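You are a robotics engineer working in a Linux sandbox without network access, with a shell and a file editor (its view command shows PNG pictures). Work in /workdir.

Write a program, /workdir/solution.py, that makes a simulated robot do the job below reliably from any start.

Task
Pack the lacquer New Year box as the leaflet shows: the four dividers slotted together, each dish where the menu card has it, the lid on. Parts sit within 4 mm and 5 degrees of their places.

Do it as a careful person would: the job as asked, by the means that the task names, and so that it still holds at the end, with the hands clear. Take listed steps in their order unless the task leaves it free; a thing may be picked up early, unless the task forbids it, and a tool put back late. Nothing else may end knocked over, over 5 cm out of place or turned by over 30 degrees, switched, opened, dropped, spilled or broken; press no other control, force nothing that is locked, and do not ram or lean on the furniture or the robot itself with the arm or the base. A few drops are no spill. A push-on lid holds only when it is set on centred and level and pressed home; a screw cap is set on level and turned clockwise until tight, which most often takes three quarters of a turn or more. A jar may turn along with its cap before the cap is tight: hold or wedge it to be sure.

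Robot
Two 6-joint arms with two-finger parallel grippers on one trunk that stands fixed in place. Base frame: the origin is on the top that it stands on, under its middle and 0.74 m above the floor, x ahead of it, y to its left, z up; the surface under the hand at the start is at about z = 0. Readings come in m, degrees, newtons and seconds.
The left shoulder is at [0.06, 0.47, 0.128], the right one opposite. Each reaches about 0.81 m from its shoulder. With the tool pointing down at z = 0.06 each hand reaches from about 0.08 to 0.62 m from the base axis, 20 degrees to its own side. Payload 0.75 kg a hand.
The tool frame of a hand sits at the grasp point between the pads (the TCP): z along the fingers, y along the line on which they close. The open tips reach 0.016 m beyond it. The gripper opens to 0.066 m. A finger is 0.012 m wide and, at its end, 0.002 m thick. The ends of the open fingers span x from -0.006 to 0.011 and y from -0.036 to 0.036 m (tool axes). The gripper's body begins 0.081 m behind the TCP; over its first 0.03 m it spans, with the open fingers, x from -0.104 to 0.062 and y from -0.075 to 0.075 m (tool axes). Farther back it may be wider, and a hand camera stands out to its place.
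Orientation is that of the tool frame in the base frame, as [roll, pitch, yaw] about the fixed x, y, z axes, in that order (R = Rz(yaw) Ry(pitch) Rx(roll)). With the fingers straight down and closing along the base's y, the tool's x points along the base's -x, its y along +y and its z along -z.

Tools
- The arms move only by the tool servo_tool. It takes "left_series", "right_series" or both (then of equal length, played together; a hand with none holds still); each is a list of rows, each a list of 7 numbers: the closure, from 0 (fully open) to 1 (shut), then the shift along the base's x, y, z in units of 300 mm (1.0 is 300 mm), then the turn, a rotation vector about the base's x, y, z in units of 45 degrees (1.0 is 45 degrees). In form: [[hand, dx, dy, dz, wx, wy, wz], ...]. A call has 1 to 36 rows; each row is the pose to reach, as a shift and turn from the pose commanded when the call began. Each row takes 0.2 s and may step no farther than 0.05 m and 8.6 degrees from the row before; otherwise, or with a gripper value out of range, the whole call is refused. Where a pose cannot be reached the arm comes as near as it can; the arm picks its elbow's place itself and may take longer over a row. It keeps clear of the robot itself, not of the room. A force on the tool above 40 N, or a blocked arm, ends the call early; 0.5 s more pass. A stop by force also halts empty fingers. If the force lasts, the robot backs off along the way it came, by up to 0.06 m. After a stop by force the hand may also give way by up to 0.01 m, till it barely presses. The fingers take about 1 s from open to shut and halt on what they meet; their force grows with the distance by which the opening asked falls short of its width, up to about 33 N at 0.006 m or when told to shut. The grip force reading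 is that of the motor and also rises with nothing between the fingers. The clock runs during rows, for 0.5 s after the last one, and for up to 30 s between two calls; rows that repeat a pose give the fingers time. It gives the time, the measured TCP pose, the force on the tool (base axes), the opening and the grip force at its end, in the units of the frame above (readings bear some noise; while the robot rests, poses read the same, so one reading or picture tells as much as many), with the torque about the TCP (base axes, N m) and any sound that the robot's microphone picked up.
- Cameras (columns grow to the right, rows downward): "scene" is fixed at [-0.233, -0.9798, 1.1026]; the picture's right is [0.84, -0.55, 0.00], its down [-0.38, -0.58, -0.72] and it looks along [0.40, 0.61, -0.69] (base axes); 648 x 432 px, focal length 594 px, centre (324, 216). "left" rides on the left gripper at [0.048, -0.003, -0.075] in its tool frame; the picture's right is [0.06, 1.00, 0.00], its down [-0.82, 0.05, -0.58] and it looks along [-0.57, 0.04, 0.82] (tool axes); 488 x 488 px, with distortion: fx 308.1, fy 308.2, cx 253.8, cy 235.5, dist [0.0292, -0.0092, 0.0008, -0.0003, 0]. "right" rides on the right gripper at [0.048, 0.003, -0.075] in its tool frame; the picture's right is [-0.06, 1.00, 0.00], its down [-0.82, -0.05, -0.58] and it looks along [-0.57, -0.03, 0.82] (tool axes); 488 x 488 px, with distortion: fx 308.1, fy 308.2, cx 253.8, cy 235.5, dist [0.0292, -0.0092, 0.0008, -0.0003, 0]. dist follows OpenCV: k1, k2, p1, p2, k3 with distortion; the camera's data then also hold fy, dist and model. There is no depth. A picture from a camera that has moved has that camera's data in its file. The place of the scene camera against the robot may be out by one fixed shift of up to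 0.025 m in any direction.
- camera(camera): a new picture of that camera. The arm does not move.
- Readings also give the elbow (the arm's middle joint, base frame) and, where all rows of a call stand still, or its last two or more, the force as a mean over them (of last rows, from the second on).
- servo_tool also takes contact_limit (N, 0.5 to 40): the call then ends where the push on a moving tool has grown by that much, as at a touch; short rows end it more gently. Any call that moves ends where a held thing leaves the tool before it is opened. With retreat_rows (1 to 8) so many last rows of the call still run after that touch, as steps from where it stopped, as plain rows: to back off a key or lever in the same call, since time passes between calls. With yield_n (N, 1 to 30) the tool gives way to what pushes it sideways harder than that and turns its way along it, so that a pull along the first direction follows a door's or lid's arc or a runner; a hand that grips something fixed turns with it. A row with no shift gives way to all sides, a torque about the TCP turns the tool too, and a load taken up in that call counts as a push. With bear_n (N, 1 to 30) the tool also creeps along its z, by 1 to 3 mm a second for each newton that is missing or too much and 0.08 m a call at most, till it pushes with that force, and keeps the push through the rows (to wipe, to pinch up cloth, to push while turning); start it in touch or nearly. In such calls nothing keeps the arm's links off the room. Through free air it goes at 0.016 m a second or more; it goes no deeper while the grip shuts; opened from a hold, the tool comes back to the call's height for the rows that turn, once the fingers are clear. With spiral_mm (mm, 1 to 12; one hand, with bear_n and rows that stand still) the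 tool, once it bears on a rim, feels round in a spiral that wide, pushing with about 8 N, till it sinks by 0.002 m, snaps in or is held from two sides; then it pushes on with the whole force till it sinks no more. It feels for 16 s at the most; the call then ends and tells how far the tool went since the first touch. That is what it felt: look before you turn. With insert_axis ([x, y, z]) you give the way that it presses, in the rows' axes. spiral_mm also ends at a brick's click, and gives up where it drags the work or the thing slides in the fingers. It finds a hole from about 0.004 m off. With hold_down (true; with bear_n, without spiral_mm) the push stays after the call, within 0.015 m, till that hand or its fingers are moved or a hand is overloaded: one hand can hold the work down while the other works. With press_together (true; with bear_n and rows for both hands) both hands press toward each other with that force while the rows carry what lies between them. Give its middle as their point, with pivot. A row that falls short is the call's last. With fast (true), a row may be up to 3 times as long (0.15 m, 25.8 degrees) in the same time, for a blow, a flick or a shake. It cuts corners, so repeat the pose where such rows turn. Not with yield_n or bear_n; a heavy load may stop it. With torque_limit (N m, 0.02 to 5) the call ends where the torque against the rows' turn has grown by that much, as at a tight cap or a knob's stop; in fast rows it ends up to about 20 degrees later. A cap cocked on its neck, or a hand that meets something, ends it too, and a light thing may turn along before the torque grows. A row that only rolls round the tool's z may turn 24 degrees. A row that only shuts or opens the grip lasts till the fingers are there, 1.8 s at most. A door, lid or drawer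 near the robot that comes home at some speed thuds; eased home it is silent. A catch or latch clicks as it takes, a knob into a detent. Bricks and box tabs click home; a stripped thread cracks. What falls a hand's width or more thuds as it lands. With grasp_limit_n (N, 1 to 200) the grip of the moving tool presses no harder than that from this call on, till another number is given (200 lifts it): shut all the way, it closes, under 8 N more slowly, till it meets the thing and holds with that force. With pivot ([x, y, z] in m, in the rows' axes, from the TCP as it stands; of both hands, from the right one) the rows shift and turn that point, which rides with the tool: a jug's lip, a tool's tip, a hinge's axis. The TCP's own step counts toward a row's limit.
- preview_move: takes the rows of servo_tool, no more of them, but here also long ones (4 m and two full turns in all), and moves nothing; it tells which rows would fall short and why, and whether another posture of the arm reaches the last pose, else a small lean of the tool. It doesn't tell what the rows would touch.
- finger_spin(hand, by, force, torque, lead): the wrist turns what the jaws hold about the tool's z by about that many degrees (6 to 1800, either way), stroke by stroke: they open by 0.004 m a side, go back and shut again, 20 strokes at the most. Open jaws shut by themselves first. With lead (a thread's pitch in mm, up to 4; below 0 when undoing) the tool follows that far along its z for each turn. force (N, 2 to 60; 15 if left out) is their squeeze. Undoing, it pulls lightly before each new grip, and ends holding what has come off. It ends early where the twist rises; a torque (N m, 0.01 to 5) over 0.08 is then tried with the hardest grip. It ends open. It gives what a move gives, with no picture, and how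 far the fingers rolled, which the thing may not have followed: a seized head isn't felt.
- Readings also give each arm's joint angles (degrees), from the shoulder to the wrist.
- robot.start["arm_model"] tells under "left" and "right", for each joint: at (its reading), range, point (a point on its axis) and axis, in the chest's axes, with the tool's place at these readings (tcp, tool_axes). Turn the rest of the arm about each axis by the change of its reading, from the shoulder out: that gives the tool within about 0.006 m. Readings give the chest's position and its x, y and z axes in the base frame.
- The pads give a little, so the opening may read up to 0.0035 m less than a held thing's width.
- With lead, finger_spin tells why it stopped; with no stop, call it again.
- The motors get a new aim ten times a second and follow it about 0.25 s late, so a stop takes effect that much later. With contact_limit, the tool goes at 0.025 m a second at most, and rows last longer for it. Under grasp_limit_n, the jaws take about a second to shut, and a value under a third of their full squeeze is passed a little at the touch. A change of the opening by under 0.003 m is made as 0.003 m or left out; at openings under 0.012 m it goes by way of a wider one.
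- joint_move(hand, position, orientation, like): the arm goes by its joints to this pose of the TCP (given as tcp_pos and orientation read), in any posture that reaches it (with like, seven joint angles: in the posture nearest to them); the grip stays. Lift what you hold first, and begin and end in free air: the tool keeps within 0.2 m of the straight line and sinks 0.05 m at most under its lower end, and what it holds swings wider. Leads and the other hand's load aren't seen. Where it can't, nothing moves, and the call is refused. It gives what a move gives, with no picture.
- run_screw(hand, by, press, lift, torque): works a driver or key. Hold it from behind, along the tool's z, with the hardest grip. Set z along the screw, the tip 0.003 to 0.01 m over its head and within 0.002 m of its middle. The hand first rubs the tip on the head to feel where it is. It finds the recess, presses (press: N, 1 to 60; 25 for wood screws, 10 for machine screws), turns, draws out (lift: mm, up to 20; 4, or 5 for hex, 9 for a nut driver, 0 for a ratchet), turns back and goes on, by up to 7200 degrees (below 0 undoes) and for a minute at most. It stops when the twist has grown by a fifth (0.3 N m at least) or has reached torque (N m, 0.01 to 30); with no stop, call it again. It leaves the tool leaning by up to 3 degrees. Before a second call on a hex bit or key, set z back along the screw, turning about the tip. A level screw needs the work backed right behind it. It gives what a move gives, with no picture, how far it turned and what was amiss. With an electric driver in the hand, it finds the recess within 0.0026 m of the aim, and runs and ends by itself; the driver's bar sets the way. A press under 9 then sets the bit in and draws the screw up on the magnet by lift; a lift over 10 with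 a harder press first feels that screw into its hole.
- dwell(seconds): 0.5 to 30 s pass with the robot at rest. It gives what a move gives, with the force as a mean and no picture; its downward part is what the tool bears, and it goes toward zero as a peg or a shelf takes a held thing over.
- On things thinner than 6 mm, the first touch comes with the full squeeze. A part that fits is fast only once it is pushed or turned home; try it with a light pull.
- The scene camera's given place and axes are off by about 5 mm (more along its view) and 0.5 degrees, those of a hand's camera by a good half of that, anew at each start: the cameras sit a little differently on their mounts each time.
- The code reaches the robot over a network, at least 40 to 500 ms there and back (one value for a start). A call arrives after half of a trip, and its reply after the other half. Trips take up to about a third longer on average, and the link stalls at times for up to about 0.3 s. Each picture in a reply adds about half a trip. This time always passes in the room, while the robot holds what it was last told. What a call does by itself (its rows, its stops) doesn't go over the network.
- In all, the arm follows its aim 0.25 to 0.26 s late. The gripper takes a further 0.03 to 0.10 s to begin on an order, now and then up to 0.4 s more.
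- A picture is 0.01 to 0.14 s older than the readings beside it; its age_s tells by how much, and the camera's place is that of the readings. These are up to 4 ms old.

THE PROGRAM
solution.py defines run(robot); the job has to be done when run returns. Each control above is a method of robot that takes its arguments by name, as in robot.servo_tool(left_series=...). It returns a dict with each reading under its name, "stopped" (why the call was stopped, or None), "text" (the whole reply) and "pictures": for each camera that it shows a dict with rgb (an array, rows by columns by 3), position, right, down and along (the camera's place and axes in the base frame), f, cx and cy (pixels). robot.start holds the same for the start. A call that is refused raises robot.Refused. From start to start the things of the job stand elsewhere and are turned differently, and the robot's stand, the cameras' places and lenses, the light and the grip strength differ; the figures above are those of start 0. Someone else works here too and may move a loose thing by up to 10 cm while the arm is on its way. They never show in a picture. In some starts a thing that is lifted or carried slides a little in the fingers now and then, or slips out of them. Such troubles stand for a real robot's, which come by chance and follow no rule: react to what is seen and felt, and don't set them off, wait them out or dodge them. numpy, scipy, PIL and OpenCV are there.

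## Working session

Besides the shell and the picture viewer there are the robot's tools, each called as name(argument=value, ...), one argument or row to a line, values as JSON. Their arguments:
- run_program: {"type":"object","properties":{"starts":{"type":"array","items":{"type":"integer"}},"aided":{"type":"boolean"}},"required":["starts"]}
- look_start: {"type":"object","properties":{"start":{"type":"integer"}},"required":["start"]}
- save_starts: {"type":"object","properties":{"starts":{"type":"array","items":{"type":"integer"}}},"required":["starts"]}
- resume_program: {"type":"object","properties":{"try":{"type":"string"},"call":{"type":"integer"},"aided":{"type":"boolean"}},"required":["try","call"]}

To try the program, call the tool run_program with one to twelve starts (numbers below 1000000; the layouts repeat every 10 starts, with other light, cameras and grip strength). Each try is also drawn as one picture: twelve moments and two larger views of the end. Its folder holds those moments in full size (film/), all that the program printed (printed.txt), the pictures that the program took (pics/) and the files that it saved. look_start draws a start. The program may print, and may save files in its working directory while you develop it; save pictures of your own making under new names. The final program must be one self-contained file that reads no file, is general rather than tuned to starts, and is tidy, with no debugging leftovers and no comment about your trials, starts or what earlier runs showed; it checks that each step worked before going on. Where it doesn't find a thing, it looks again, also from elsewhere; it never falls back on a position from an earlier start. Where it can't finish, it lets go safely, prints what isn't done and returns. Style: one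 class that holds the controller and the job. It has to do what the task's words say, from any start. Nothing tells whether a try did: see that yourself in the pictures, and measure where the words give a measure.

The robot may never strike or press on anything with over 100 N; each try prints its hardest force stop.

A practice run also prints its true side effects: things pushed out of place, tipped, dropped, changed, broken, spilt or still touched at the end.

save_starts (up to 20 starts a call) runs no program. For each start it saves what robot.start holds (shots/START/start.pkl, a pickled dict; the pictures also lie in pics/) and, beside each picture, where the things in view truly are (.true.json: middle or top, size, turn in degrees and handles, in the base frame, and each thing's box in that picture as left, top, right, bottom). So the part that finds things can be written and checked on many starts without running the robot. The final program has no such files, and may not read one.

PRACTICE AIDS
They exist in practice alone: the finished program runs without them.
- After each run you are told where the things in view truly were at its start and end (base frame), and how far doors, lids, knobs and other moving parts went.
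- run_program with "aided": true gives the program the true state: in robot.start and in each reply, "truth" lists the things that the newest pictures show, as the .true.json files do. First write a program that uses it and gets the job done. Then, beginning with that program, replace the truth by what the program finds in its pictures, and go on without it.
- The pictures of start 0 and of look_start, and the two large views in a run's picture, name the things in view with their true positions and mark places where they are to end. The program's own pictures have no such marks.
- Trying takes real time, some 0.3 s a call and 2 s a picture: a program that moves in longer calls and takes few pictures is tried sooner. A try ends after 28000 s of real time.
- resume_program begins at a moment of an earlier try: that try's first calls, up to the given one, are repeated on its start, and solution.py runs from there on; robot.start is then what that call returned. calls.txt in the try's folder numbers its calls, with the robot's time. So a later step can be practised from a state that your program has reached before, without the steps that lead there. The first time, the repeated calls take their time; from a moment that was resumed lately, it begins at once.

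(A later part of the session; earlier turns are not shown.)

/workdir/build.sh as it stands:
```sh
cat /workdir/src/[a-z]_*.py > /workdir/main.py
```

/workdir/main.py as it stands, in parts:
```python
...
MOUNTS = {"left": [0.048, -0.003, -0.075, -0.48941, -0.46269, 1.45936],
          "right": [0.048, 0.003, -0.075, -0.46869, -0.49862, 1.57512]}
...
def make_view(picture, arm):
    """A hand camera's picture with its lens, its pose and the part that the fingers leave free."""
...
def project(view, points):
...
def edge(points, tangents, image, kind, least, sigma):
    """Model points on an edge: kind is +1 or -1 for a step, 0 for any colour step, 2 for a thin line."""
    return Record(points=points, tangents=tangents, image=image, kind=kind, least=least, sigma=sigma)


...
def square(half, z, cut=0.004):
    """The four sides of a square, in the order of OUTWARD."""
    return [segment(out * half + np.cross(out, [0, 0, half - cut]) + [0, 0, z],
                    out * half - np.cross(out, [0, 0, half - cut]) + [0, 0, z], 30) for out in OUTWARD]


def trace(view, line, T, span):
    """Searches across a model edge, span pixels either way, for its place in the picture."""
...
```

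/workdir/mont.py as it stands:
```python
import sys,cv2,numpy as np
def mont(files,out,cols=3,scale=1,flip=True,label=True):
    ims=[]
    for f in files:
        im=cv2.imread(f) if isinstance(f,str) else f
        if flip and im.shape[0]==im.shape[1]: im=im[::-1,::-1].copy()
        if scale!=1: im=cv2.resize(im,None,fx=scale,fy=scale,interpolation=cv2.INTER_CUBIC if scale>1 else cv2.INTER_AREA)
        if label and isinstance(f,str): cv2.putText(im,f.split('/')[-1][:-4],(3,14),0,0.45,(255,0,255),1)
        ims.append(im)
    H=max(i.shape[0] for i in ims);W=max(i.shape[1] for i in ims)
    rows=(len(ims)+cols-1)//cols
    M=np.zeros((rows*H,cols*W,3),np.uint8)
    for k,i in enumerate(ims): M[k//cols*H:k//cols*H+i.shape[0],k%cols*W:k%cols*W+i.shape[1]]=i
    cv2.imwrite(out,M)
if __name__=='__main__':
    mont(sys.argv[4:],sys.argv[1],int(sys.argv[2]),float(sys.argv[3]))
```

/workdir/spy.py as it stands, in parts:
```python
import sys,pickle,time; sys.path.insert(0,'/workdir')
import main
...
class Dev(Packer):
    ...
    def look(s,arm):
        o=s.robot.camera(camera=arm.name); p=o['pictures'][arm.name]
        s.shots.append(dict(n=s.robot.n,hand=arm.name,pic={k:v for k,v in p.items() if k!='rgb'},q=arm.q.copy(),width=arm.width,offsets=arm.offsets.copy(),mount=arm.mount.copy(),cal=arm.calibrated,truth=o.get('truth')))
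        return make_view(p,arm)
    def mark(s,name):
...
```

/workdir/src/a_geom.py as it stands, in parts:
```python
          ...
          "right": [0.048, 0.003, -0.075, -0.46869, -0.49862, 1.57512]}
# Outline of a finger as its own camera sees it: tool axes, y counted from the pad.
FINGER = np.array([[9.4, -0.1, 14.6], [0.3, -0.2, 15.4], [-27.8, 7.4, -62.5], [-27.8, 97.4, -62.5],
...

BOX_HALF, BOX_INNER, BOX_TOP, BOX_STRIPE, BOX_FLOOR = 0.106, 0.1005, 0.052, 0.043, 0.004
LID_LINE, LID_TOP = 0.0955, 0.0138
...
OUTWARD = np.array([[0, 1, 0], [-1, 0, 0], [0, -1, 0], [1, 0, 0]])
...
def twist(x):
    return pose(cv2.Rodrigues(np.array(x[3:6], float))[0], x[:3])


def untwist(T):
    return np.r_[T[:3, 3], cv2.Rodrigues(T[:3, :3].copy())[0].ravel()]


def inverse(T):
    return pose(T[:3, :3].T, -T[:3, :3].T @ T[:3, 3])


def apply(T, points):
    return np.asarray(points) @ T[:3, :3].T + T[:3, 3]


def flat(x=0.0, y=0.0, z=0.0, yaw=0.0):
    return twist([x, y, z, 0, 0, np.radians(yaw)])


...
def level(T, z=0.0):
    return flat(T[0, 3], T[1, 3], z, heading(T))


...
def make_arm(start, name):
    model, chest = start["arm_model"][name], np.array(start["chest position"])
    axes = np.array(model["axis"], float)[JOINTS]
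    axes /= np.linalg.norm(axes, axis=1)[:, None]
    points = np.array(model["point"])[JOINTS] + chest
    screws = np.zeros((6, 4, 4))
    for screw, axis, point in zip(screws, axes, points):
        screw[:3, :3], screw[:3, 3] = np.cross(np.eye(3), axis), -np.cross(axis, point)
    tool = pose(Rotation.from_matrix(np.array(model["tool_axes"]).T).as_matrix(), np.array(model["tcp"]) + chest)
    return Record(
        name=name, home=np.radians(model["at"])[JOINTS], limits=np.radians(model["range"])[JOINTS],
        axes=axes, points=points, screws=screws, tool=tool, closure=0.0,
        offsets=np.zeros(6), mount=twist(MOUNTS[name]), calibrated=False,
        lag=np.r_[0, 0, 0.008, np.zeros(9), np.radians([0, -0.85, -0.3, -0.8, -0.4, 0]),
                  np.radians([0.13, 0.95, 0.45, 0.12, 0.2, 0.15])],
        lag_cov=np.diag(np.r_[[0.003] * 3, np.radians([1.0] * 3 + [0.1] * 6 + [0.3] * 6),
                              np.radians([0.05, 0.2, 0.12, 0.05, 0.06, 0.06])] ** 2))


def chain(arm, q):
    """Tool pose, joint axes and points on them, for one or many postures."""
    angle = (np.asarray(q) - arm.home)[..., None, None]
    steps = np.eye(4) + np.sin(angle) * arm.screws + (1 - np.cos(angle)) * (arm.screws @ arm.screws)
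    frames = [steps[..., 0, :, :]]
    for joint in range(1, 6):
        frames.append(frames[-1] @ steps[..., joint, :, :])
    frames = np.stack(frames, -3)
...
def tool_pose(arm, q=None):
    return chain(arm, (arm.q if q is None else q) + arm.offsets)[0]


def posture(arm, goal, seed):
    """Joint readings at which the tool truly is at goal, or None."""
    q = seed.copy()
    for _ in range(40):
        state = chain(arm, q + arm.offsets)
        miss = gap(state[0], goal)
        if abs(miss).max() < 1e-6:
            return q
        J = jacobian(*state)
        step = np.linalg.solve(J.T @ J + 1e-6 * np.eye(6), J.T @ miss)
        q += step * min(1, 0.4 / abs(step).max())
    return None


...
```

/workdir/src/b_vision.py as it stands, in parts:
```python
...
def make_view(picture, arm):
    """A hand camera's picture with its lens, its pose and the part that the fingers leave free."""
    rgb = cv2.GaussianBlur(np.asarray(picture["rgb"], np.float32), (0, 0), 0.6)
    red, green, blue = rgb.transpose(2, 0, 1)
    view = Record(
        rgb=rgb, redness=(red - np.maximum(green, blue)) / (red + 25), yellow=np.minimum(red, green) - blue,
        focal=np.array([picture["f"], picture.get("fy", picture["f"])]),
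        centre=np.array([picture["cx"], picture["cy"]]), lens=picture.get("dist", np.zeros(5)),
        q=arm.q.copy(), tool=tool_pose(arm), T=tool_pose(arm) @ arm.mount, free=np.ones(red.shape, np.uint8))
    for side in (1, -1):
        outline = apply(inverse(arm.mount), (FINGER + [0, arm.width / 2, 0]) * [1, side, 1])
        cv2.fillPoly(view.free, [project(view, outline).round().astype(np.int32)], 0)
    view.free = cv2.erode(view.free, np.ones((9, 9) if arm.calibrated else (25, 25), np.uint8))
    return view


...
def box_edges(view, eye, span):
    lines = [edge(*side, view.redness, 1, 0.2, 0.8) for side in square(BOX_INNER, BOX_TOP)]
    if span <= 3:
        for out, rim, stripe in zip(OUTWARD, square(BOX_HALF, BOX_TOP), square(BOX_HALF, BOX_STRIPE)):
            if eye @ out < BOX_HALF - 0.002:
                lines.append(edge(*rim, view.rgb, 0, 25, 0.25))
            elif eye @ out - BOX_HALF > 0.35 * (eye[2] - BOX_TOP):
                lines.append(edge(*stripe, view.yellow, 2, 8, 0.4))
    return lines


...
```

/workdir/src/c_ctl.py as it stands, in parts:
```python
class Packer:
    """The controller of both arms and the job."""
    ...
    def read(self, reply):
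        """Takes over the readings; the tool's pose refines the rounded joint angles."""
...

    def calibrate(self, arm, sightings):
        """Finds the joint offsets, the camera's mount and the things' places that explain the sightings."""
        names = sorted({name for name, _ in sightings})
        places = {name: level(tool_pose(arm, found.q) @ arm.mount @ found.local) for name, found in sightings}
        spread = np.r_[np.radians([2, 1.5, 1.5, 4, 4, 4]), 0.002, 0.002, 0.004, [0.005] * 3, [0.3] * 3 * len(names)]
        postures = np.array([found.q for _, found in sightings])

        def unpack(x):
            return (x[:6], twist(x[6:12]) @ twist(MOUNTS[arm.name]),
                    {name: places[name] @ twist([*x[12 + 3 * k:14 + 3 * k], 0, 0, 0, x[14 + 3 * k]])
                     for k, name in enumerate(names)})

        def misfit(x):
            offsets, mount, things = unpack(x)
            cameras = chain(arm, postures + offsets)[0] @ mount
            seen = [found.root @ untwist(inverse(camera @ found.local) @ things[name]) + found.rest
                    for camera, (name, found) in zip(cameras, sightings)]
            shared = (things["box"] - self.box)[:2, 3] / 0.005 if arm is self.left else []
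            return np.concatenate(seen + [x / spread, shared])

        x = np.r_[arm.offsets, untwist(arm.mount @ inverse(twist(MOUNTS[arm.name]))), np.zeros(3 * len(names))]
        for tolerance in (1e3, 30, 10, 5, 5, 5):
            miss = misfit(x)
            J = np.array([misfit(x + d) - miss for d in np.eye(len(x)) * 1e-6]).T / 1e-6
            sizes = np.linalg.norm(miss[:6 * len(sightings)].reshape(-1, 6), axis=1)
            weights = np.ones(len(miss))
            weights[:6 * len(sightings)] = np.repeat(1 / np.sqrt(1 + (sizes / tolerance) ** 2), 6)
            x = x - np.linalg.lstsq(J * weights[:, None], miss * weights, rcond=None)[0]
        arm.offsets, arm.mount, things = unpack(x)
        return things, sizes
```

run_program(
  starts=[20,21,23,24,26,28],
  aided=true,
)

```text
start 20: the program ran to its end; ended at 109 s after 56 calls; force stops 0; side effects: none; picture: runs/009_start20/film.png
truly, at the start (base frame, m): lacquer box middle [0.39, -0.14, 0.026], turned -83.0 degrees; gold divider middle [0.118, -0.308, 0.017], turned -63.0 degrees; black divider middle [0.172, -0.281, 0.017], turned -63.0 degrees; gold divider middle [0.145, -0.294, 0.017], turned -63.0 degrees; black divider middle [0.199, -0.267, 0.017], turned -63.0 degrees; bean dish middle [0.351, 0.03, 0.019], turned -87.0 degrees; chestnut dish middle [0.243, 0.242, 0.019], turned -28.0 degrees; pea dish middle [0.482, 0.114, 0.019], turned -2.0 degrees; fish cake dish middle [0.21, -0.08, 0.019], turned -3.0 degrees; prawn dish middle [0.453, 0.201, 0.019], turned 78.0 degrees; omelette dish middle [0.158, 0.117, 0.019], turned 112.0 degrees; kelp dish middle [0.43, 0.027, 0.019], turned 140.0 degrees; lotus root dish middle [0.37, 0.208, 0.019],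 turned -171.0 degrees; roe dish middle [0.239, 0.039, 0.019], turned -161.0 degrees; lacquer lid middle [0.454, -0.435, 0.018], turned -81.0 degrees; divider rack middle [0.158, -0.288, 0.008], turned -63.0 degrees
truly, at the end (base frame, m): lacquer box middle [0.39, -0.14, 0.026], turned -83.0 degrees; gold divider middle [0.118, -0.308, 0.017], turned -63.0 degrees; black divider middle [0.172, -0.281, 0.017], turned -63.0 degrees; gold divider middle [0.145, -0.294, 0.017], turned -63.0 degrees; black divider middle [0.199, -0.267, 0.017], turned -63.0 degrees; bean dish middle [0.351, 0.03, 0.019], turned -87.0 degrees; chestnut dish middle [0.243, 0.242, 0.019], turned -28.0 degrees; pea dish middle [0.482, 0.114, 0.019], turned -2.0 degrees; fish cake dish middle [0.21, -0.08, 0.019], turned -3.0 degrees; prawn dish middle [0.453, 0.201, 0.019], turned 78.0 degrees; omelette dish middle [0.158, 0.117, 0.019], turned 112.0 degrees; kelp dish middle [0.43, 0.027, 0.019], turned 140.0 degrees; lotus root dish middle [0.37, 0.208, 0.019], turned -171.0 degrees; roe dish middle [0.239, 0.039, 0.019], turned -161.0 degrees; lacquer lid middle [0.454, -0.435, 0.018], turned -81.0 degrees; spinner nut middle [0.237, 0.45, 0.013], turned -90.0 degrees

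start 21: the program ran to its end; ended at 111 s after 57 calls; force stops 0; side effects: none; picture: runs/009_start21/film.png
truly, at the start (base frame, m): lacquer box middle [0.357, -0.151, 0.026], turned -108.0 degrees; gold divider middle [0.203, -0.424, 0.017], turned -102.0 degrees; black divider middle [0.262, -0.437, 0.017], turned -102.0 degrees; gold divider middle [0.233, -0.43, 0.017], turned -102.0 degrees; black divider middle [0.291, -0.443, 0.017], turned -102.0 degrees; bean dish middle [0.34, 0.022, 0.019], turned -88.0 degrees; chestnut dish middle [0.215, 0.229, 0.019], turned -71.0 degrees; pea dish middle [0.467, 0.127, 0.019], turned 6.0 degrees; fish cake dish middle [0.156, -0.027, 0.019], turned 37.0 degrees; prawn dish middle [0.447, 0.241, 0.019], turned 54.0 degrees; omelette dish middle [0.248, 0.032, 0.019], turned 76.0 degrees; kelp dish middle [0.435, 0.05, 0.019], turned 158.0 degrees; lotus root dish middle [0.362, 0.242, 0.019], turned 165.0 degrees; roe dish middle [0.247, 0.137, 0.019], turned -111.0 degrees; lacquer lid middle [0.457, -0.421, 0.018], turned -93.0 degrees; leaflet middle [0.617, 0.009, 0.133], turned -93.0 degrees
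truly, at the end (base frame, m): lacquer box middle [0.357, -0.151, 0.026], turned -108.0 degrees; gold divider middle [0.203, -0.424, 0.017], turned -102.0 degrees; black divider middle [0.262, -0.437, 0.017], turned -102.0 degrees; gold divider middle [0.233, -0.43, 0.017], turned -102.0 degrees; black divider middle [0.291, -0.443, 0.017], turned -102.0 degrees; bean dish middle [0.34, 0.022, 0.019], turned -88.0 degrees; chestnut dish middle [0.215, 0.229, 0.019], turned -71.0 degrees; pea dish middle [0.467, 0.127, 0.019], turned 6.0 degrees; fish cake dish middle [0.156, -0.027, 0.019], turned 37.0 degrees; prawn dish middle [0.447, 0.241, 0.019], turned 54.0 degrees; omelette dish middle [0.248, 0.032, 0.019], turned 76.0 degrees; kelp dish middle [0.435, 0.05, 0.019], turned 158.0 degrees; lotus root dish middle [0.362, 0.242, 0.019], turned 165.0 degrees; roe dish middle [0.247, 0.137, 0.019], turned -111.0 degrees; lacquer lid middle [0.457, -0.421, 0.018], turned -93.0 degrees; divider rack middle [0.247, -0.434, 0.008], turned -102.0 degrees

start 23: the program ran to its end; ended at 115 s after 56 calls; force stops 0; side effects: none; picture: runs/009_start23/film.png
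truly, at the start (base frame, m): lacquer box middle [0.329, -0.163, 0.026], turned -80.0 degrees; gold divider middle [0.194, -0.443, 0.017], turned -81.0 degrees; black divider middle [0.253, -0.434, 0.017], turned -81.0 degrees; gold divider middle [0.224, -0.438, 0.017], turned -81.0 degrees; black divider middle [0.283, -0.429, 0.017], turned -81.0 degrees; bean dish middle [0.354, 0.047, 0.019], turned -74.0 degrees; chestnut dish middle [0.173, 0.148, 0.019], turned -31.0 degrees; pea dish middle [0.436, 0.117, 0.019], turned -5.0 degrees; fish cake dish middle [0.204, 0.007, 0.019], turned 65.0 degrees; prawn dish middle [0.421, 0.193, 0.019], turned 81.0 degrees; omelette dish middle [0.272, 0.084, 0.019], turned 93.0 degrees; kelp dish middle [0.433, 0.02, 0.019], turned 155.0 degrees; lotus root dish middle [0.256, 0.156, 0.019], turned -158.0 degrees; roe dish middle [0.347, 0.125, 0.019], turned -130.0 degrees; lacquer lid middle [0.45, -0.441, 0.018], turned -98.0 degrees; leaflet middle [0.603, 0.038, 0.133], turned -82.0 degrees
truly, at the end (base frame, m): lacquer box middle [0.329, -0.163, 0.026], turned -80.0 degrees; gold divider middle [0.194, -0.443, 0.017], turned -81.0 degrees; black divider middle [0.253, -0.434, 0.017], turned -81.0 degrees; gold divider middle [0.224, -0.438, 0.017], turned -81.0 degrees; black divider middle [0.283, -0.429, 0.017], turned -81.0 degrees; bean dish middle [0.354, 0.047, 0.019], turned -74.0 degrees; chestnut dish middle [0.173, 0.148, 0.019], turned -31.0 degrees; pea dish middle [0.436, 0.117, 0.019], turned -5.0 degrees; fish cake dish middle [0.204, 0.007, 0.019], turned 65.0 degrees; prawn dish middle [0.421, 0.193, 0.019], turned 81.0 degrees; omelette dish middle [0.272, 0.084, 0.019], turned 93.0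 degrees; kelp dish middle [0.433, 0.02, 0.019], turned 155.0 degrees; lotus root dish middle [0.256, 0.156, 0.019], turned -158.0 degrees; roe dish middle [0.347, 0.125, 0.019], turned -130.0 degrees; lacquer lid middle [0.45, -0.441, 0.018], turned -98.0 degrees; divider rack middle [0.239, -0.436, 0.008], turned -81.0 degrees

start 24: the program ran to its end; ended at 121 s after 59 calls; force stops 0; side effects: none; picture: runs/009_start24/film.png
truly, at the start (base frame, m): lacquer box middle [0.32, -0.134, 0.026], turned -93.0 degrees; gold divider middle [0.194, -0.446, 0.017], turned -81.0 degrees; black divider middle [0.253, -0.437, 0.017], turned -81.0 degrees; gold divider middle [0.224, -0.442, 0.017], turned -81.0 degrees; black divider middle [0.283, -0.433, 0.017], turned -81.0 degrees; bean dish middle [0.347, 0.032, 0.019], turned -96.0 degrees; chestnut dish middle [0.145, 0.208, 0.019], turned -67.0 degrees; pea dish middle [0.433, 0.118, 0.019], turned -4.0 degrees; fish cake dish middle [0.142, -0.018, 0.019], turned -2.0 degrees; prawn dish middle [0.527, 0.218, 0.019], turned 99.0 degrees; omelette dish middle [0.166, 0.084, 0.019], turned 139.0 degrees; kelp dish middle [0.43, 0.037, 0.019], turned 141.0 degrees; lotus root dish middle [0.256, 0.178, 0.019], turned -166.0 degrees; roe dish middle [0.334, 0.109, 0.019], turned -133.0 degrees; lacquer lid middle [0.46, -0.457, 0.018], turned -88.0 degrees; leaflet middle [0.622, -0.048, 0.133], turned -84.0 degrees
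truly, at the end (base frame, m): lacquer box middle [0.32, -0.134, 0.026], turned -93.0 degrees; gold divider middle [0.194, -0.446, 0.017], turned -81.0 degrees; black divider middle [0.253, -0.437, 0.017], turned -81.0 degrees; gold divider middle [0.224, -0.442, 0.017], turned -81.0 degrees; black divider middle [0.283, -0.433, 0.017], turned -81.0 degrees; bean dish middle [0.347, 0.032, 0.019], turned -96.0 degrees; chestnut dish middle [0.145, 0.208, 0.019], turned -67.0 degrees; pea dish middle [0.433, 0.118, 0.019], turned -4.0 degrees; fish cake dish middle [0.142, -0.018, 0.019], turned -2.0 degrees; prawn dish middle [0.527, 0.218, 0.019], turned 99.0 degrees; omelette dish middle [0.166, 0.084, 0.019], turned 139.0 degrees; kelp dish middle [0.43, 0.037, 0.019], turned 141.0 degrees; lotus root dish middle [0.256, 0.178, 0.019], turned -166.0 degrees; roe dish middle [0.334, 0.109, 0.019], turned -133.0 degrees; lacquer lid middle [0.46, -0.457, 0.018], turned -88.0 degrees; divider rack middle [0.239, -0.439, 0.008], turned -81.0 degrees

start 26: the program ran to its end; ended at 122 s after 56 calls; force stops 0; side effects: none; picture: runs/009_start26/film.png
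truly, at the start (base frame, m): lacquer box middle [0.324, -0.166, 0.026], turned -81.0 degrees; gold divider middle [0.209, -0.421, 0.017], turned -88.0 degrees; black divider middle [0.269, -0.42, 0.017], turned -88.0 degrees; gold divider middle [0.239, -0.421, 0.017], turned -88.0 degrees; black divider middle [0.299, -0.419, 0.017], turned -88.0 degrees; bean dish middle [0.354, 0.03, 0.019], turned -77.0 degrees; chestnut dish middle [0.208, 0.219, 0.019], turned -88.0 degrees; pea dish middle [0.432, 0.141, 0.019], turned -3.0 degrees; fish cake dish middle [0.23, 0.019, 0.019], turned 24.0 degrees; prawn dish middle [0.432, 0.217, 0.019], turned 64.0 degrees; omelette dish middle [0.144, 0.049, 0.019], turned 146.0 degrees; kelp dish middle [0.426, 0.016, 0.019], turned 162.0 degrees; lotus root dish middle [0.309, 0.229, 0.019], turned 153.0 degrees; roe dish middle [0.279, 0.111, 0.019], turned -110.0 degrees; lacquer lid middle [0.46, -0.452, 0.018], turned -93.0 degrees; leaflet middle [0.597, 0.01, 0.133], turned -86.0 degrees
truly, at the end (base frame, m): lacquer box middle [0.324, -0.166, 0.026], turned -81.0 degrees; gold divider middle [0.209, -0.421, 0.017], turned -88.0 degrees; black divider middle [0.269, -0.42, 0.017], turned -88.0 degrees; gold divider middle [0.239, -0.421, 0.017], turned -88.0 degrees; black divider middle [0.299, -0.419, 0.017], turned -88.0 degrees; bean dish middle [0.354, 0.03, 0.019], turned -77.0 degrees; chestnut dish middle [0.208, 0.219, 0.019], turned -88.0 degrees; pea dish middle [0.432, 0.141, 0.019], turned -3.0 degrees; fish cake dish middle [0.23, 0.019, 0.019], turned 24.0 degrees; prawn dish middle [0.432, 0.217, 0.019], turned 64.0 degrees; omelette dish middle [0.144, 0.049, 0.019], turned 146.0 degrees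; kelp dish middle [0.426, 0.016, 0.019], turned 162.0 degrees; lotus root dish middle [0.309, 0.229, 0.019], turned 153.0 degrees; roe dish middle [0.279, 0.111, 0.019], turned -110.0 degrees; lacquer lid middle [0.46, -0.452, 0.018], turned -93.0 degrees; divider rack middle [0.254, -0.42, 0.008], turned -88.0 degrees

start 28: the program ran to its end; ended at 130 s after 60 calls; force stops 0; side effects: none; picture: runs/009_start28/film.png
truly, at the start (base frame, m): lacquer box middle [0.38, -0.263, 0.026], turned -102.0 degrees; gold divider middle [0.194, -0.506, 0.017], turned -110.0 degrees; black divider middle [0.251, -0.526, 0.017], turned -110.0 degrees; gold divider middle [0.223, -0.516, 0.017], turned -110.0 degrees; black divider middle [0.279, -0.536, 0.017], turned -110.0 degrees; bean dish middle [0.359, -0.053, 0.019], turned -82.0 degrees; chestnut dish middle [0.152, 0.095, 0.019], turned -75.0 degrees; pea dish middle [0.438, 0.021, 0.019], turned -22.0 degrees; fish cake dish middle [0.172, -0.097, 0.019], turned 16.0 degrees; prawn dish middle [0.43, 0.143, 0.019], turned 87.0 degrees; omelette dish middle [0.269, 0.061, 0.019], turned 114.0 degrees; kelp dish middle [0.444, -0.069, 0.019], turned 170.0 degrees; lotus root dish middle [0.325, 0.154, 0.019], turned -173.0 degrees; roe dish middle [0.347, 0.036, 0.019], turned -129.0 degrees; lacquer lid middle [0.452, -0.51, 0.018], turned -90.0 degrees; divider rack middle [0.237, -0.521, 0.008], turned -110.0 degrees
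truly, at the end (base frame, m): lacquer box middle [0.38, -0.263, 0.026], turned -102.0 degrees; gold divider middle [0.194, -0.506, 0.017], turned -110.0 degrees; black divider middle [0.251, -0.526, 0.017], turned -110.0 degrees; gold divider middle [0.223, -0.516, 0.017], turned -110.0 degrees; black divider middle [0.279, -0.536, 0.017], turned -110.0 degrees; bean dish middle [0.359, -0.053, 0.019], turned -82.0 degrees; chestnut dish middle [0.152, 0.095, 0.019], turned -75.0 degrees; pea dish middle [0.438, 0.021, 0.019], turned -22.0 degrees; fish cake dish middle [0.172, -0.097, 0.019], turned 16.0 degrees; prawn dish middle [0.43, 0.143, 0.019], turned 87.0 degrees; omelette dish middle [0.269, 0.061, 0.019], turned 114.0 degrees; kelp dish middle [0.444, -0.069, 0.019], turned 170.0 degrees; lotus root dish middle [0.325, 0.154, 0.019], turned -173.0 degrees; roe dish middle [0.347, 0.036, 0.019], turned -129.0 degrees; lacquer lid middle [0.452, -0.51, 0.018], turned -90.0 degrees; spinner nut middle [0.237, 0.35, 0.013], turned -90.0 degrees
```

```bash
cd /workdir; for d in runs/009*; do echo $d; grep -v '^box (\|^lid (\|^left (\|settle\|MARK' $d/out.txt | cut -c1-170; grep '^lid (' $d/out.txt | tail -1 | cut -d']' -f2-;  done
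```

```text
runs/009_start20
not found lid (45, 0, -12, 0.2)
dq [ 0.   -0.27 -0.06  3.41  1.25 -2.6 ] mount [-2.13  4.16  2.01 -0.48 -0.22 -0.01]
box [ 380.2  -131.12] 8.2 ([0.39, -0.14, 0.026], 7.0)
lid [ 449.45 -425.6 ] 9.4 ([0.454, -0.435, 0.018], 9.0)
rack 0.32340842 [ 154. -288.] 28.0
rack 0.3239726 [ 154. -288.] 26.999999999999993 {'name': 'divider rack', 'centre': [0.158, -0.288, 0.008], 'size': [0.17, 0.116, 0.015], 'yaw': -63.0, 'tilt': 0, 'foot_to
no viewpoint (-115, -10, -10, 0.28)
dq [-0.08  0.27 -0.85  0.04  2.65 -4.23] mount [-1.34  1.78 -0.92 -0.05 -0.01  0.02] [ 383.76 -137.88]
 108 0.97 [2.2 4.8 2.9 2.6 4.6 2.9 5.2 6.8 9.9 2.3]
runs/009_start21
dq [-0.    0.08 -0.41  2.57 -0.94  2.36] mount [-4.05  2.59  3.69 -0.27  0.08  0.01]
box [ 358.42 -144.77] -16.8 ([0.357, -0.151, 0.026], -18.0)
lid [ 461.55 -412.63] -2.4 ([0.457, -0.421, 0.018], -3.0)
rack 0.59457165 [ 252. -428.] -12.0
rack 0.59457165 [ 252. -428.] -12.0 {'name': 'divider rack', 'centre': [0.247, -0.434, 0.008], 'size': [0.17, 0.116, 0.015], 'yaw': -102.0, 'tilt': 0, 'foot_top_z': [0.0,
no viewpoint (-115, -10, -10, 0.28)
dq [-0.2  -0.08 -1.3  -0.2   0.46 -1.62] mount [ 0.77  0.66  2.26 -0.06  0.21  0.01] [ 362.22 -152.87]
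 110 0.99 [ 8.8 10.   7.4  8.7 10.5  3.1  6.6 11.5  9.8  8.7  3.1]
runs/009_start23
dq [-0.   -0.53  0.73  0.36  0.77  3.35] mount [ 1.25 -0.77 -1.32  0.06  0.07  0.02]
box [ 322.53 -162.06] 11.0 ([0.329, -0.163, 0.026], 10.0)
lid [ 443.26 -439.61] -7.0 ([0.45, -0.441, 0.018], -8.0)
rack 0.17812264 [ 234. -434.] 8.0
rack 0.18808469 [ 234. -434.] 9.0 {'name': 'divider rack', 'centre': [0.239, -0.436, 0.008], 'size': [0.17, 0.116, 0.015], 'yaw': -81.0, 'tilt': 0, 'foot_top_z': [0.0, 0.
no viewpoint (-115, -10, -10, 0.28)
dq [ 0.91  0.13 -0.2  -1.91  1.45 -4.99] mount [-0.15 -0.64 -1.53 -0.33 -0.14  0.03] [ 321.56 -158.51]
 96 0.99 [2.7 4.8 3.7 3.7 5.  4.  4.  4.5 2.8 6.4 3.3]
runs/009_start24
dq [ 0.    0.15 -0.37  4.18 -0.5   1.45] mount [-0.11 -1.45  0.22  0.04 -0.18  0.01]
box [ 314.52 -124.59] -2.0 ([0.32, -0.134, 0.026], -3.0)
lid [ 462.45 -444.96] 3.2 ([0.46, -0.457, 0.018], 2.0)
rack 0.1981891 [ 308. -266.] -92.0
rack 0.1981891 [ 308. -266.] -92.0 {'name': 'divider rack', 'centre': [0.239, -0.439, 0.008], 'size': [0.17, 0.116, 0.015], 'yaw': -81.0, 'tilt': 0, 'foot_top_z': [0.0, 0
dq [ 0.71 -0.23  0.67 -1.27 -0.15 -0.62] mount [ 0.61  0.66 -2.27 -0.2  -0.13  0.  ] [ 316.78 -128.89]
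 113 1.00 [3.8 3.9 4.5 2.6 4.2 2.3 4.  2.8 2.2 1.7 1.9]
runs/009_start26
dq [-0.   -0.36  0.5  -0.42  0.15 -0.31] mount [ 0.89  1.5  -2.13  0.09 -0.49 -0.  ]
box [ 320.89 -167.24] 9.0 ([0.324, -0.166, 0.026], 9.0)
lid [ 457.45 -452.57] -2.5 ([0.46, -0.452, 0.018], -3.0)
rack 0.360234 [ 252. -422.] -0.0
rack 0.40671462 [ 252. -422.] 1.0 {'name': 'divider rack', 'centre': [0.254, -0.42, 0.008], 'size': [0.17, 0.116, 0.015], 'yaw': -88.0, 'tilt': 0, 'foot_top_z': [0.0, 0.0
no viewpoint (-115, -10, -10, 0.28)
dq [ 0.45  0.16 -0.43 -0.4  -0.18  5.77] mount [-0.34  0.02 -1.86 -0.1  -0.1  -0.03] [ 320.76 -166.29]
 114 0.99 [ 2.9  5.5 12.8  4.8  6.2  1.9  3.7  2.1  1.5  4.   4.1]
runs/009_start28
dq [ 0.   -0.3   0.49  5.   -1.22  1.74] mount [-0.31 -0.02 -0.82 -0.01 -0.03  0.01]
box [ 375.8  -250.61] -10.1 ([0.38, -0.263, 0.026], -12.0)
lid [ 453.47 -495.64] 1.6 ([0.452, -0.51, 0.018], 0.0)
rack 0.28166392 [ 238. -510.] -20.0
rack 0.29928985 [ 240. -508.] -18.0 {'name': 'divider rack', 'centre': [0.237, -0.521, 0.008], 'size': [0.17, 0.116, 0.015], 'yaw': -110.0, 'tilt': 0, 'foot_top_z': [0.0,
no viewpoint (-115, -10, -10, 0.28)
dq [-1.14 -0.29 -0.1   2.3   1.72  1.06] mount [-0.41  0.47  0.15  0.08 -0.31 -0.01] [ 379.81 -261.03]
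 116 1.00 [ 4.9  6.7 13.9  3.   7.6  1.1  6.8  8.9  6.   3.6  2.6]
```

```bash
cd /workdir; cat >> dv.py <<'E'
def loadrun(D):
    L=pickle.load(open(D+'/log.pkl','rb')); L['dir']=D; return L
def view_of(L,k,final=True):
    s=L['shots'][k]; a=L['arms'][s['hand']]
    pic=dict(s['pic'],rgb=cv2.imread('%s/pics/%03d_%s.png'%(s.get('dir',L['dir']),s['n'],s['hand']))[:,:,::-1])
    b=Record(**a.__dict__); b.q=s['q']; b.width=s['width']
    if not final: b.offsets=s['offsets']; b.mount=s['mount']; b.calibrated=s['cal']
    v=make_view(pic,b); v.shot=s; v.arm=b; return v
E
cat > an15.py <<'E'
from dv import *
from scipy.optimize import least_squares
U=np.r_[[1e3]*3,[57.3]*3]
for D in sorted(glob.glob('runs/009_*')):
    L=loadrun(D); a=L['arms']['right']; S=L['state']['S']; Q=np.array([f.q for _,f in S]); pl={'box':L['state']['box'],'lid':L['state']['lid']}
    prev=np.vstack([a.home,Q[:-1]]); sg=np.sign(Q-prev)
    T,A,P=chain(a,Q+a.offsets); lever=(np.cross(((P[:,4]+T[:,:3,3])/2)[:,None]-P,[0,0,-1.])*A).sum(-1)/.3
    def res(x,sp):
        q=Q+x[:6]+x[18:24]*lever+x[24:30]*sg+x[30:36]*np.tanh(lever*30)+x[42:48]*(Q-Q.mean(0))
        C=twist(x[36:42])@chain(a,q)[0]@twist(x[6:12])@twist(MOUNTS['right'])
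        th={k:pl[k]@twist([*x[12+3*j:14+3*j],0,0,0,x[14+3*j]]) for j,k in enumerate(pl)}
        return np.r_[np.concatenate([f.root@untwist(inverse(c@f.local)@th[k])+f.rest for c,(k,f) in zip(C,S)]),x/sp]
    print(D)
    for name,idx in (('base',[]),('sag',range(18,24)),('dirn',range(24,30)),('gravplay',range(30,36)),('tilt',range(36,42)),('scale',range(42,48))):
        sp=np.r_[np.radians([2,1.5,1.5,4,4,4]),.002,.002,.004,[.005]*3,[.3]*6,[1e-6]*30]; sp[list(idx)]=.015
        x=np.zeros(48); x[:6]=a.offsets
        for _ in range(5):
            r=res(x,sp); J=np.array([res(x+d,sp)-r for d in np.eye(48)*1e-7]).T/1e-7; x=x-np.linalg.lstsq(J,r,rcond=None)[0]
        r=res(x,sp); print('  %-8s %.0f'%(name,r@r),np.degrees(x[list(idx)]) if idx else np.linalg.norm(r[:6*len(S)].reshape(-1,6),axis=1))
E
python3 an15.py
```

```text
runs/009_start20
  base     247 [3.05 5.47 3.36 3.5  5.48 2.44 5.09 6.06 8.11 3.01]
  sag      144 [-0.   -0.58 -0.74 -0.62  0.88 -0.  ]
  dirn     199 [-0.05  0.01  0.01 -0.05  0.06  0.06]
  gravplay 218 [-0.   -0.09 -0.04  0.07  0.07 -0.07]
  tilt     82 [ 0.    0.    0.22  0.38 -0.12 -0.  ]
  scale    162 [ 0.03 -0.19  0.19  0.09 -0.03 -0.  ]
runs/009_start21
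  base     781 [ 8.49  9.63  7.54  8.28 10.28  3.59  7.26 11.25  9.51  8.56  4.5 ]
  sag      295 [ 0.   -1.04 -1.53  0.52  1.8   0.  ]
  dirn     640 [ 0.01 -0.01 -0.03 -0.07 -0.02 -0.02]
  gravplay 589 [ 0.   -0.08 -0.06  0.15  0.03  0.04]
  tilt     54 [-0.    0.    0.04  0.11  0.56 -0.  ]
  scale    416 [ 0.09 -0.35  0.11 -0.33 -0.03  0.  ]
runs/009_start23
  base     195 [2.86 4.98 3.76 3.87 4.88 4.06 3.97 4.73 3.07 5.61 3.35]
  sag      151 [ 0.    0.22  0.44 -0.34 -1.62 -0.  ]
  dirn     161 [ 0.06 -0.03  0.    0.07 -0.   -0.04]
  gravplay 182 [ 0.   -0.14  0.23 -0.01 -0.05 -0.04]
  tilt     145 [ 0.    0.    0.14  0.2  -0.44 -0.  ]
  scale    123 [-0.29  0.14  0.36  0.28  0.61 -0.  ]
runs/009_start24
  base     115 [3.67 3.74 4.35 2.74 4.11 2.49 3.76 2.92 2.36 1.88 2.11]
  sag      110 [ 0.   -0.18 -0.32 -0.4   0.07 -0.  ]
  dirn     101 [ 0.02  0.    0.01  0.03 -0.01 -0.03]
  gravplay 115 [ 0.    0.05 -0.1  -0.01  0.   -0.  ]
  tilt     83 [-0.    0.    0.12  0.22 -0.28 -0.  ]
  scale    107 [0.01 0.05 0.17 0.09 0.1  0.02]
runs/009_start26
  base     318 [ 3.41  5.13 12.45  4.44  5.84  2.26  4.34  2.45  1.72  4.3   3.88]
  sag      248 [-0.    0.52  0.62 -0.69 -1.12  0.  ]
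  dirn     296 [ 0.02  0.01 -0.01  0.03 -0.02 -0.01]
  gravplay 275 [-0.   -0.03  0.12 -0.08 -0.05  0.04]
  tilt     200 [ 0.    0.    0.08  0.1  -0.46 -0.  ]
  scale    245 [0.   0.37 0.26 0.4  0.34 0.01]
runs/009_start28
  base     470 [ 4.99  7.71 10.9   4.53  5.92  2.29  6.8   8.42  6.45  4.84  4.63]
  sag      334 [-0.   -0.34 -0.55 -1.7  -1.75 -0.  ]
  dirn     410 [ 0.02  0.01 -0.04 -0.02 -0.04  0.02]
  gravplay 439 [-0.   -0.04  0.13 -0.03 -0.07  0.05]
  tilt     125 [-0.   -0.    0.42  0.32 -0.22  0.  ]
  scale    361 [ 0.99  1.05  0.15 -0.05  0.03  0.17]
```

```bash
cd /workdir; python3 - <<'E'
s=open('src/a_geom.py').read()
s=s.replace("offsets=np.zeros(6), mount=twist(MOUNTS[name]), calibrated=False,","errors=np.zeros(18), calibrated=False,")
s=s.replace('''    return Record(
        name=name,''','''    arm = Record(
        name=name,''')
s=s.replace('''np.radians([0.05, 0.2, 0.12, 0.05, 0.06, 0.06])] ** 2))
''','''np.radians([0.05, 0.2, 0.12, 0.05, 0.06, 0.06])] ** 2))
    arm.offsets, arm.mount, arm.base = arm_errors(arm, arm.errors)
    return arm


def arm_errors(arm, x):
    """Joint offsets, camera mount and the stand's misplacement, from their 18 numbers."""
    foot = flat(*arm.points[0, :2])
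    return x[:6], twist(x[6:12]) @ twist(MOUNTS[arm.name]), foot @ twist(x[12:18]) @ inverse(foot)
''')
s=s.replace("    return chain(arm, (arm.q","    return arm.base @ chain(arm, (arm.q")
s=s.replace("    q = seed.copy()\n","    q, goal = seed.copy(), inverse(arm.base) @ goal\n")
open('src/a_geom.py','w').write(s)
s=open('src/c_ctl.py').read()
i=s.index('    def calibrate')
s=s[:i]+'''    def calibrate(self, arm, sightings):
        """Finds the arm's errors and the things' places that explain the sightings, and each one's misfit."""
        names = sorted({name for name, _ in sightings})
        places = {name: level(tool_pose(arm, found.q) @ arm.mount @ found.local) for name, found in sightings}
        postures, size = np.array([found.q for _, found in sightings]), 6 * len(sightings)
        spread = np.r_[ERROR_SPREAD, [0.3] * 3 * len(names)]

        def things(x):
            return {name: places[name] @ flat(a, b, 0, np.degrees(c))
                    for name, (a, b, c) in zip(names, x[18:].reshape(-1, 3))}

        def misfit(x):
            offsets, mount, base = arm_errors(arm, x)
            cameras, at = base @ chain(arm, postures + offsets)[0] @ mount, things(x)
            seen = [found.root @ untwist(inverse(camera @ found.local) @ at[name]) + found.rest
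                    for camera, (name, found) in zip(cameras, sightings)]
            shared = (at["box"] - self.box)[:2, 3] / 0.001 if arm is self.left else []
            return np.concatenate(seen + [x / spread, shared])

        x = np.r_[arm.errors, np.zeros(3 * len(names))]
        for tolerance in (1e3, 30, 10, 5, 5, 5):
            miss = misfit(x)
            J = np.array([misfit(x + d) - miss for d in np.eye(len(x)) * 1e-6]).T / 1e-6
            misfits = np.linalg.norm(miss[:size].reshape(-1, 6), axis=1)
            weights = np.r_[np.repeat(1 / np.sqrt(1 + (misfits / tolerance) ** 2), 6), np.ones(len(miss) - size)]
            x = x - np.linalg.lstsq(J * weights[:, None], miss * weights, rcond=None)[0]
        arm.errors = x[:18]
        arm.offsets, arm.mount, arm.base = arm_errors(arm, x)
        return things(x), misfits
'''
open('src/c_ctl.py','w').write(s)
s=open('src/a_geom.py').read()
s=s.replace("# Outline of a finger","""ERROR_SPREAD = np.r_[np.radians([1, 1, 1, 4, 4, 4]), 0.002, 0.002, 0.004, [0.005] * 3, [0.006] * 3, [0.008] * 3]
# Outline of a finger""")
open('src/a_geom.py','w').write(s)
s=open('spy.py').read()
s=s.replace("offsets=arm.offsets.copy(),mount=arm.mount.copy(),","errors=arm.errors.copy(),")
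open('spy.py','w').write(s)
s=open('dv.py').read()
s=s.replace("b.offsets=s['offsets']; b.mount=s['mount'];","b.offsets,b.mount,b.base=arm_errors(b,s['errors']);")
s+='''
U=np.r_[[1e3]*3,[57.3]*3]
def recal(L):
    P=Packer.__new__(Packer); P.arms=L['arms']; P.left,P.right=P.arms['left'],P.arms['right']
    for a in P.arms.values(): a.errors=np.zeros(18); a.offsets,a.mount,a.base=arm_errors(a,a.errors)
    th,m=P.calibrate(P.right,L['state']['S']); P.box,P.lid=th['box'],th['lid']
    t2,m2=P.calibrate(P.left,L['state']['SL']); return P,m,m2
'''
open('dv.py','w').write(s)
E
sh build.sh; cat > an16.py <<'E'
from dv import *
for D in sorted(glob.glob('runs/009_*')):
    L=loadrun(D); P,m,m2=recal(L); print(D,m.round(1),m2.round(1),P.right.errors[12:]*U)
    out={}
    for k in range(5):
        v=view_of(L,k); T=inverse(v.T)@P.box; eye=inverse(T)[:3,3]; r,g,b=v.rgb.transpose(2,0,1)
        for j,o in enumerate(OUTWARD):
            far='far' if eye@o<0.1 else 'near'
            for name,line in (('redness',edge(*square(.1,BOX_TOP)[j],v.redness,1,.2,1)),('red',edge(*square(.1,BOX_TOP)[j],r-(g+b)/2,1,15,1)),('outer',edge(*square(BOX_HALF,BOX_TOP)[j],v.rgb,0,25,1)),('stripe',edge(*square(BOX_HALF,BOX_STRIPE)[j],v.yellow,2,8,1))):
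                if name=='stripe' and eye@o-.106<.3*(eye[2]-.05): continue
                px,n,f,vis=trace(v,line,T,3)
                if f.sum()>5:
                    p0=project(v,apply(T,line.points)); sc=((project(v,apply(T,line.points+o*1e-3))-p0)*n).sum(1)
                    out.setdefault(name+' '+far,[]).append(np.median((((px-p0)*n).sum(1)/sc)[f]))
    for k,x in sorted(out.items()): print('    %-13s n=%d mean %.2f sd %.2f'%(k,len(x),np.mean(x),np.std(x)),end=';')
    print()
E
python3 an16.py
```

```text
runs/009_start20 [2.6 4.5 3.1 2.6 2.2 1.  1.6 3.8 1.3 2.2] [1.8 0.8 1.6] [ 0.01 -0.01  0.6   0.38 -0.13 -0.  ][ WARN:0@0.341] global loadsave.cpp:275 findDecoder imread_('runs/009_start20/pics/005_right.png'): can't open/read file: check file path/integrity
Traceback (most recent call last):
  File "/workdir/an16.py", line 6, in <module>
    v=view_of(L,k); T=inverse(v.T)@P.box; eye=inverse(T)[:3,3]; r,g,b=v.rgb.transpose(2,0,1)
  File "/workdir/dv.py", line 35, in view_of
    pic=dict(s['pic'],rgb=cv2.imread('%s/pics/%03d_%s.png'%(s.get('dir',L['dir']),s['n'],s['hand']))[:,:,::-1])
                          ~~~~~~~~~~~~~~~~~~~~~~~~~~~~~~~~~~~~~~~~~~~~~~~~~~~~~~~~~~~~~~~~~~~~~~~~~~^^^^^^^^^^
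TypeError: 'NoneType' object is not subscriptable
```

```bash
cd /workdir; ls runs/009_start20/pics | grep png | tr '\n' ' '; head -12 runs/009_start20/calls.txt | cut -c1-150; python3 -c "
from dv import *
L=loadrun('runs/009_start20'); print([s['n'] for s in L['shots']]); print([(e[0],e[1]) for e in L['log'][:12]])"
```

```text
000_left.png 000_right.png 000_scene.png 003_right.png 006_right.png 008_right.png 011_right.png 014_right.png 016_right.png 019_right.png 021_right.png 024_right.png 026_right.png 029_right.png 031_right.png 034_right.png 037_right.png 040_right.png 043_right.png 045_right.png 048_right.png 052_left.png 054_left.png 057_left.png 059_left.png 062_left.png 064_left.png 067_left.png 069_left.png 1 2.4 s servo_tool
2 4.0 s servo_tool
3 4.0 s camera
4 9.0 s servo_tool
5 9.0 s camera
6 12.9 s servo_tool
7 13.0 s camera
8 18.1 s servo_tool
9 18.2 s camera
10 26.1 s servo_tool
11 26.2 s camera
12 30.7 s servo_tool
[3, 5, 7, 9, 11, 13, 15, 17, 19, 21, 23, 25, 27, 29, 32, 34, 36, 38, 41, 43, 45, 47, 49, 51, 53, 55]
[(1, 'servo_tool'), (2, 'servo_tool'), (3, 'camera'), (4, 'servo_tool'), (5, 'camera'), (6, 'servo_tool'), (7, 'camera'), (8, 'servo_tool'), (9, 'camera'), (10, 'servo_tool'), (11, 'camera'), (12, 'servo_tool')]
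```

```bash
cd /workdir; python3 - <<'E'
s=open('dv.py').read()
s=s.replace("""cv2.imread('%s/pics/%03d_%s.png'%(s.get('dir',L['dir']),s['n'],s['hand']))""","cv2.imread(shotfile(L,k))")
s+='''
def shotfile(L,k):
    s=L['shots'][k]
    if 'file' in s: return s['file']
    return sorted(f for f in glob.glob(L['dir']+'/pics/*.png') if '/000_' not in f)[k]
'''
open('dv.py','w').write(s)
s=open('spy.py').read()
s=s.replace("        return make_view(p,arm)","        f=s.shots[-1]['file']=os.path.abspath('s%03d_%s.png'%(s.robot.n,arm.name[0])); cv2.imwrite(f,np.asarray(p['rgb'])[:,:,::-1])\n        return make_view(p,arm)").replace("import sys,","import os,sys,")
open('spy.py','w').write(s)
E
python3 an16.py
```

```text
runs/009_start20 [2.6 4.5 3.1 2.6 2.2 1.  1.6 3.8 1.3 2.2] [1.8 0.8 1.6] [ 0.01 -0.01  0.6   0.38 -0.13 -0.  ]
    outer far     n=17 mean -0.00 sd 0.26;    outer near    n=2 mean -0.34 sd 0.00;    red far       n=17 mean 0.39 sd 0.29;    red near      n=2 mean 0.77 sd 0.16;    redness far   n=16 mean 0.28 sd 0.68;    redness near  n=1 mean 0.16 sd 0.00;
runs/009_start21 [1.9 0.6 3.5 1.9 2.4 1.6 1.2 1.4 1.2 2.8 2.2] [2.9 0.7 1.6] [ 0.   -0.01 -0.76  0.13  0.54  0.  ]
    outer far     n=19 mean 0.01 sd 0.15;    outer near    n=1 mean 0.15 sd 0.00;    red far       n=19 mean 0.55 sd 0.25;    red near      n=1 mean 0.86 sd 0.00;    redness far   n=18 mean 0.30 sd 0.48;    redness near  n=1 mean 0.64 sd 0.00;
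runs/009_start23 [2.4 2.2 2.6 2.9 2.3 4.2 2.3 4.7 2.2 8.3 2.4] [0.5 0.6 1.3] [ 0.01  0.    1.03  0.19 -0.47  0.  ]
    outer far     n=18 mean -0.02 sd 0.20;    outer near    n=1 mean -0.08 sd 0.00;    red far       n=19 mean 0.73 sd 0.23;    red near      n=1 mean 0.99 sd 0.00;    redness far   n=17 mean 0.69 sd 0.56;
runs/009_start24 [3.2 3.  3.9 2.7 3.6 2.3 1.  2.  1.8 2.6 2.4] [ 2.   2.7 10.1  0.9] [ 0.01 -0.02  0.43  0.21 -0.26  0.  ]
    outer far     n=17 mean -0.03 sd 0.29;    outer near    n=1 mean -0.17 sd 0.00;    red far       n=18 mean 0.83 sd 0.25;    red near      n=1 mean 0.77 sd 0.00;    redness far   n=17 mean 0.85 sd 0.69;    redness near  n=1 mean -0.09 sd 0.00;
runs/009_start26 [ 3.   1.5 12.8  1.5  1.8  0.9  1.1  1.7  1.   3.9  2. ] [0.7 1.  1.2] [ 0.    0.    0.97  0.03 -0.37 -0.  ]
    outer far     n=15 mean -0.02 sd 0.18;    outer near    n=1 mean -0.29 sd 0.00;    red far       n=19 mean 0.63 sd 0.28;    red near      n=1 mean 0.71 sd 0.00;    redness far   n=18 mean 0.53 sd 0.65;    redness near  n=1 mean 0.67 sd 0.00;
runs/009_start28 [2.7 3.8 7.5 2.1 1.9 1.7 2.7 3.3 3.9 1.8 1.9] [2.6 0.6 8.1] [ 0.01 -0.03  4.46  0.33 -0.24  0.  ]
    outer far     n=18 mean -0.09 sd 0.27;    outer near    n=2 mean 0.00 sd 0.04;    red far       n=18 mean 0.53 sd 0.36;    red near      n=2 mean 0.94 sd 0.24;    redness far   n=15 mean 0.62 sd 0.61;    redness near  n=2 mean 0.57 sd 0.11;
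```

```bash
cd /workdir; python3 - <<'E'
s=open('src/b_vision.py').read()
s=s.replace('''    lines = [edge(*side, view.redness, 1, 0.2, 0.8) for side in square(BOX_INNER, BOX_TOP)]
    if span <= 3:
        for out, rim, stripe in zip(OUTWARD, square(BOX_HALF, BOX_TOP), square(BOX_HALF, BOX_STRIPE)):
            if eye @ out < BOX_HALF - 0.002:
                lines.append(edge(*rim, view.rgb, 0, 25, 0.25))
            elif eye @ out - BOX_HALF > 0.35 * (eye[2] - BOX_TOP):
                lines.append(edge(*stripe, view.yellow, 2, 8, 0.4))
    return lines''','''    if span > 3:
        return [edge(*side, view.redness, 1, 0.2, 0.8) for side in square(BOX_INNER, BOX_TOP)]
    lines = [edge(*side, view.red, 1, 15, 0.4) for side in square(BOX_INNER, BOX_TOP)]
    for out, rim, stripe in zip(OUTWARD, square(BOX_HALF, BOX_TOP), square(BOX_HALF, BOX_STRIPE)):
        if eye @ out < BOX_HALF - 0.002:
            lines.append(edge(*rim, view.rgb, 0, 25, 0.35))
        elif eye @ out - BOX_HALF > 0.35 * (eye[2] - BOX_TOP):
            lines.append(edge(*stripe, view.yellow, 2, 8, 0.4))
    return lines''')
s=s.replace('''        rgb=rgb, redness=(red - np.maximum(green, blue)) / (red + 25), yellow=np.minimum(red, green) - blue,''','''        rgb=rgb, red=red - (green + blue) / 2, redness=(red - np.maximum(green, blue)) / (red + 25),
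        yellow=np.minimum(red, green) - blue,''')
open('src/b_vision.py','w').write(s)
s=open('src/a_geom.py').read().replace("0.106, 0.1005,","0.106, 0.1006,"); open('src/a_geom.py','w').write(s)
E
sh build.sh; cat > an17.py <<'E'
from dv import *
ims=[]
for D in sorted(glob.glob('runs/009_*')):
    L=loadrun(D); n=len([s for s in L['shots'] if s['hand']=='right'])
    ims+=[shotfile(L,k) for k in range(n-7,n-1)]
mont(ims,'v/a.png',6,.55)
E
python3 an17.py
```

```text
(no output)
```

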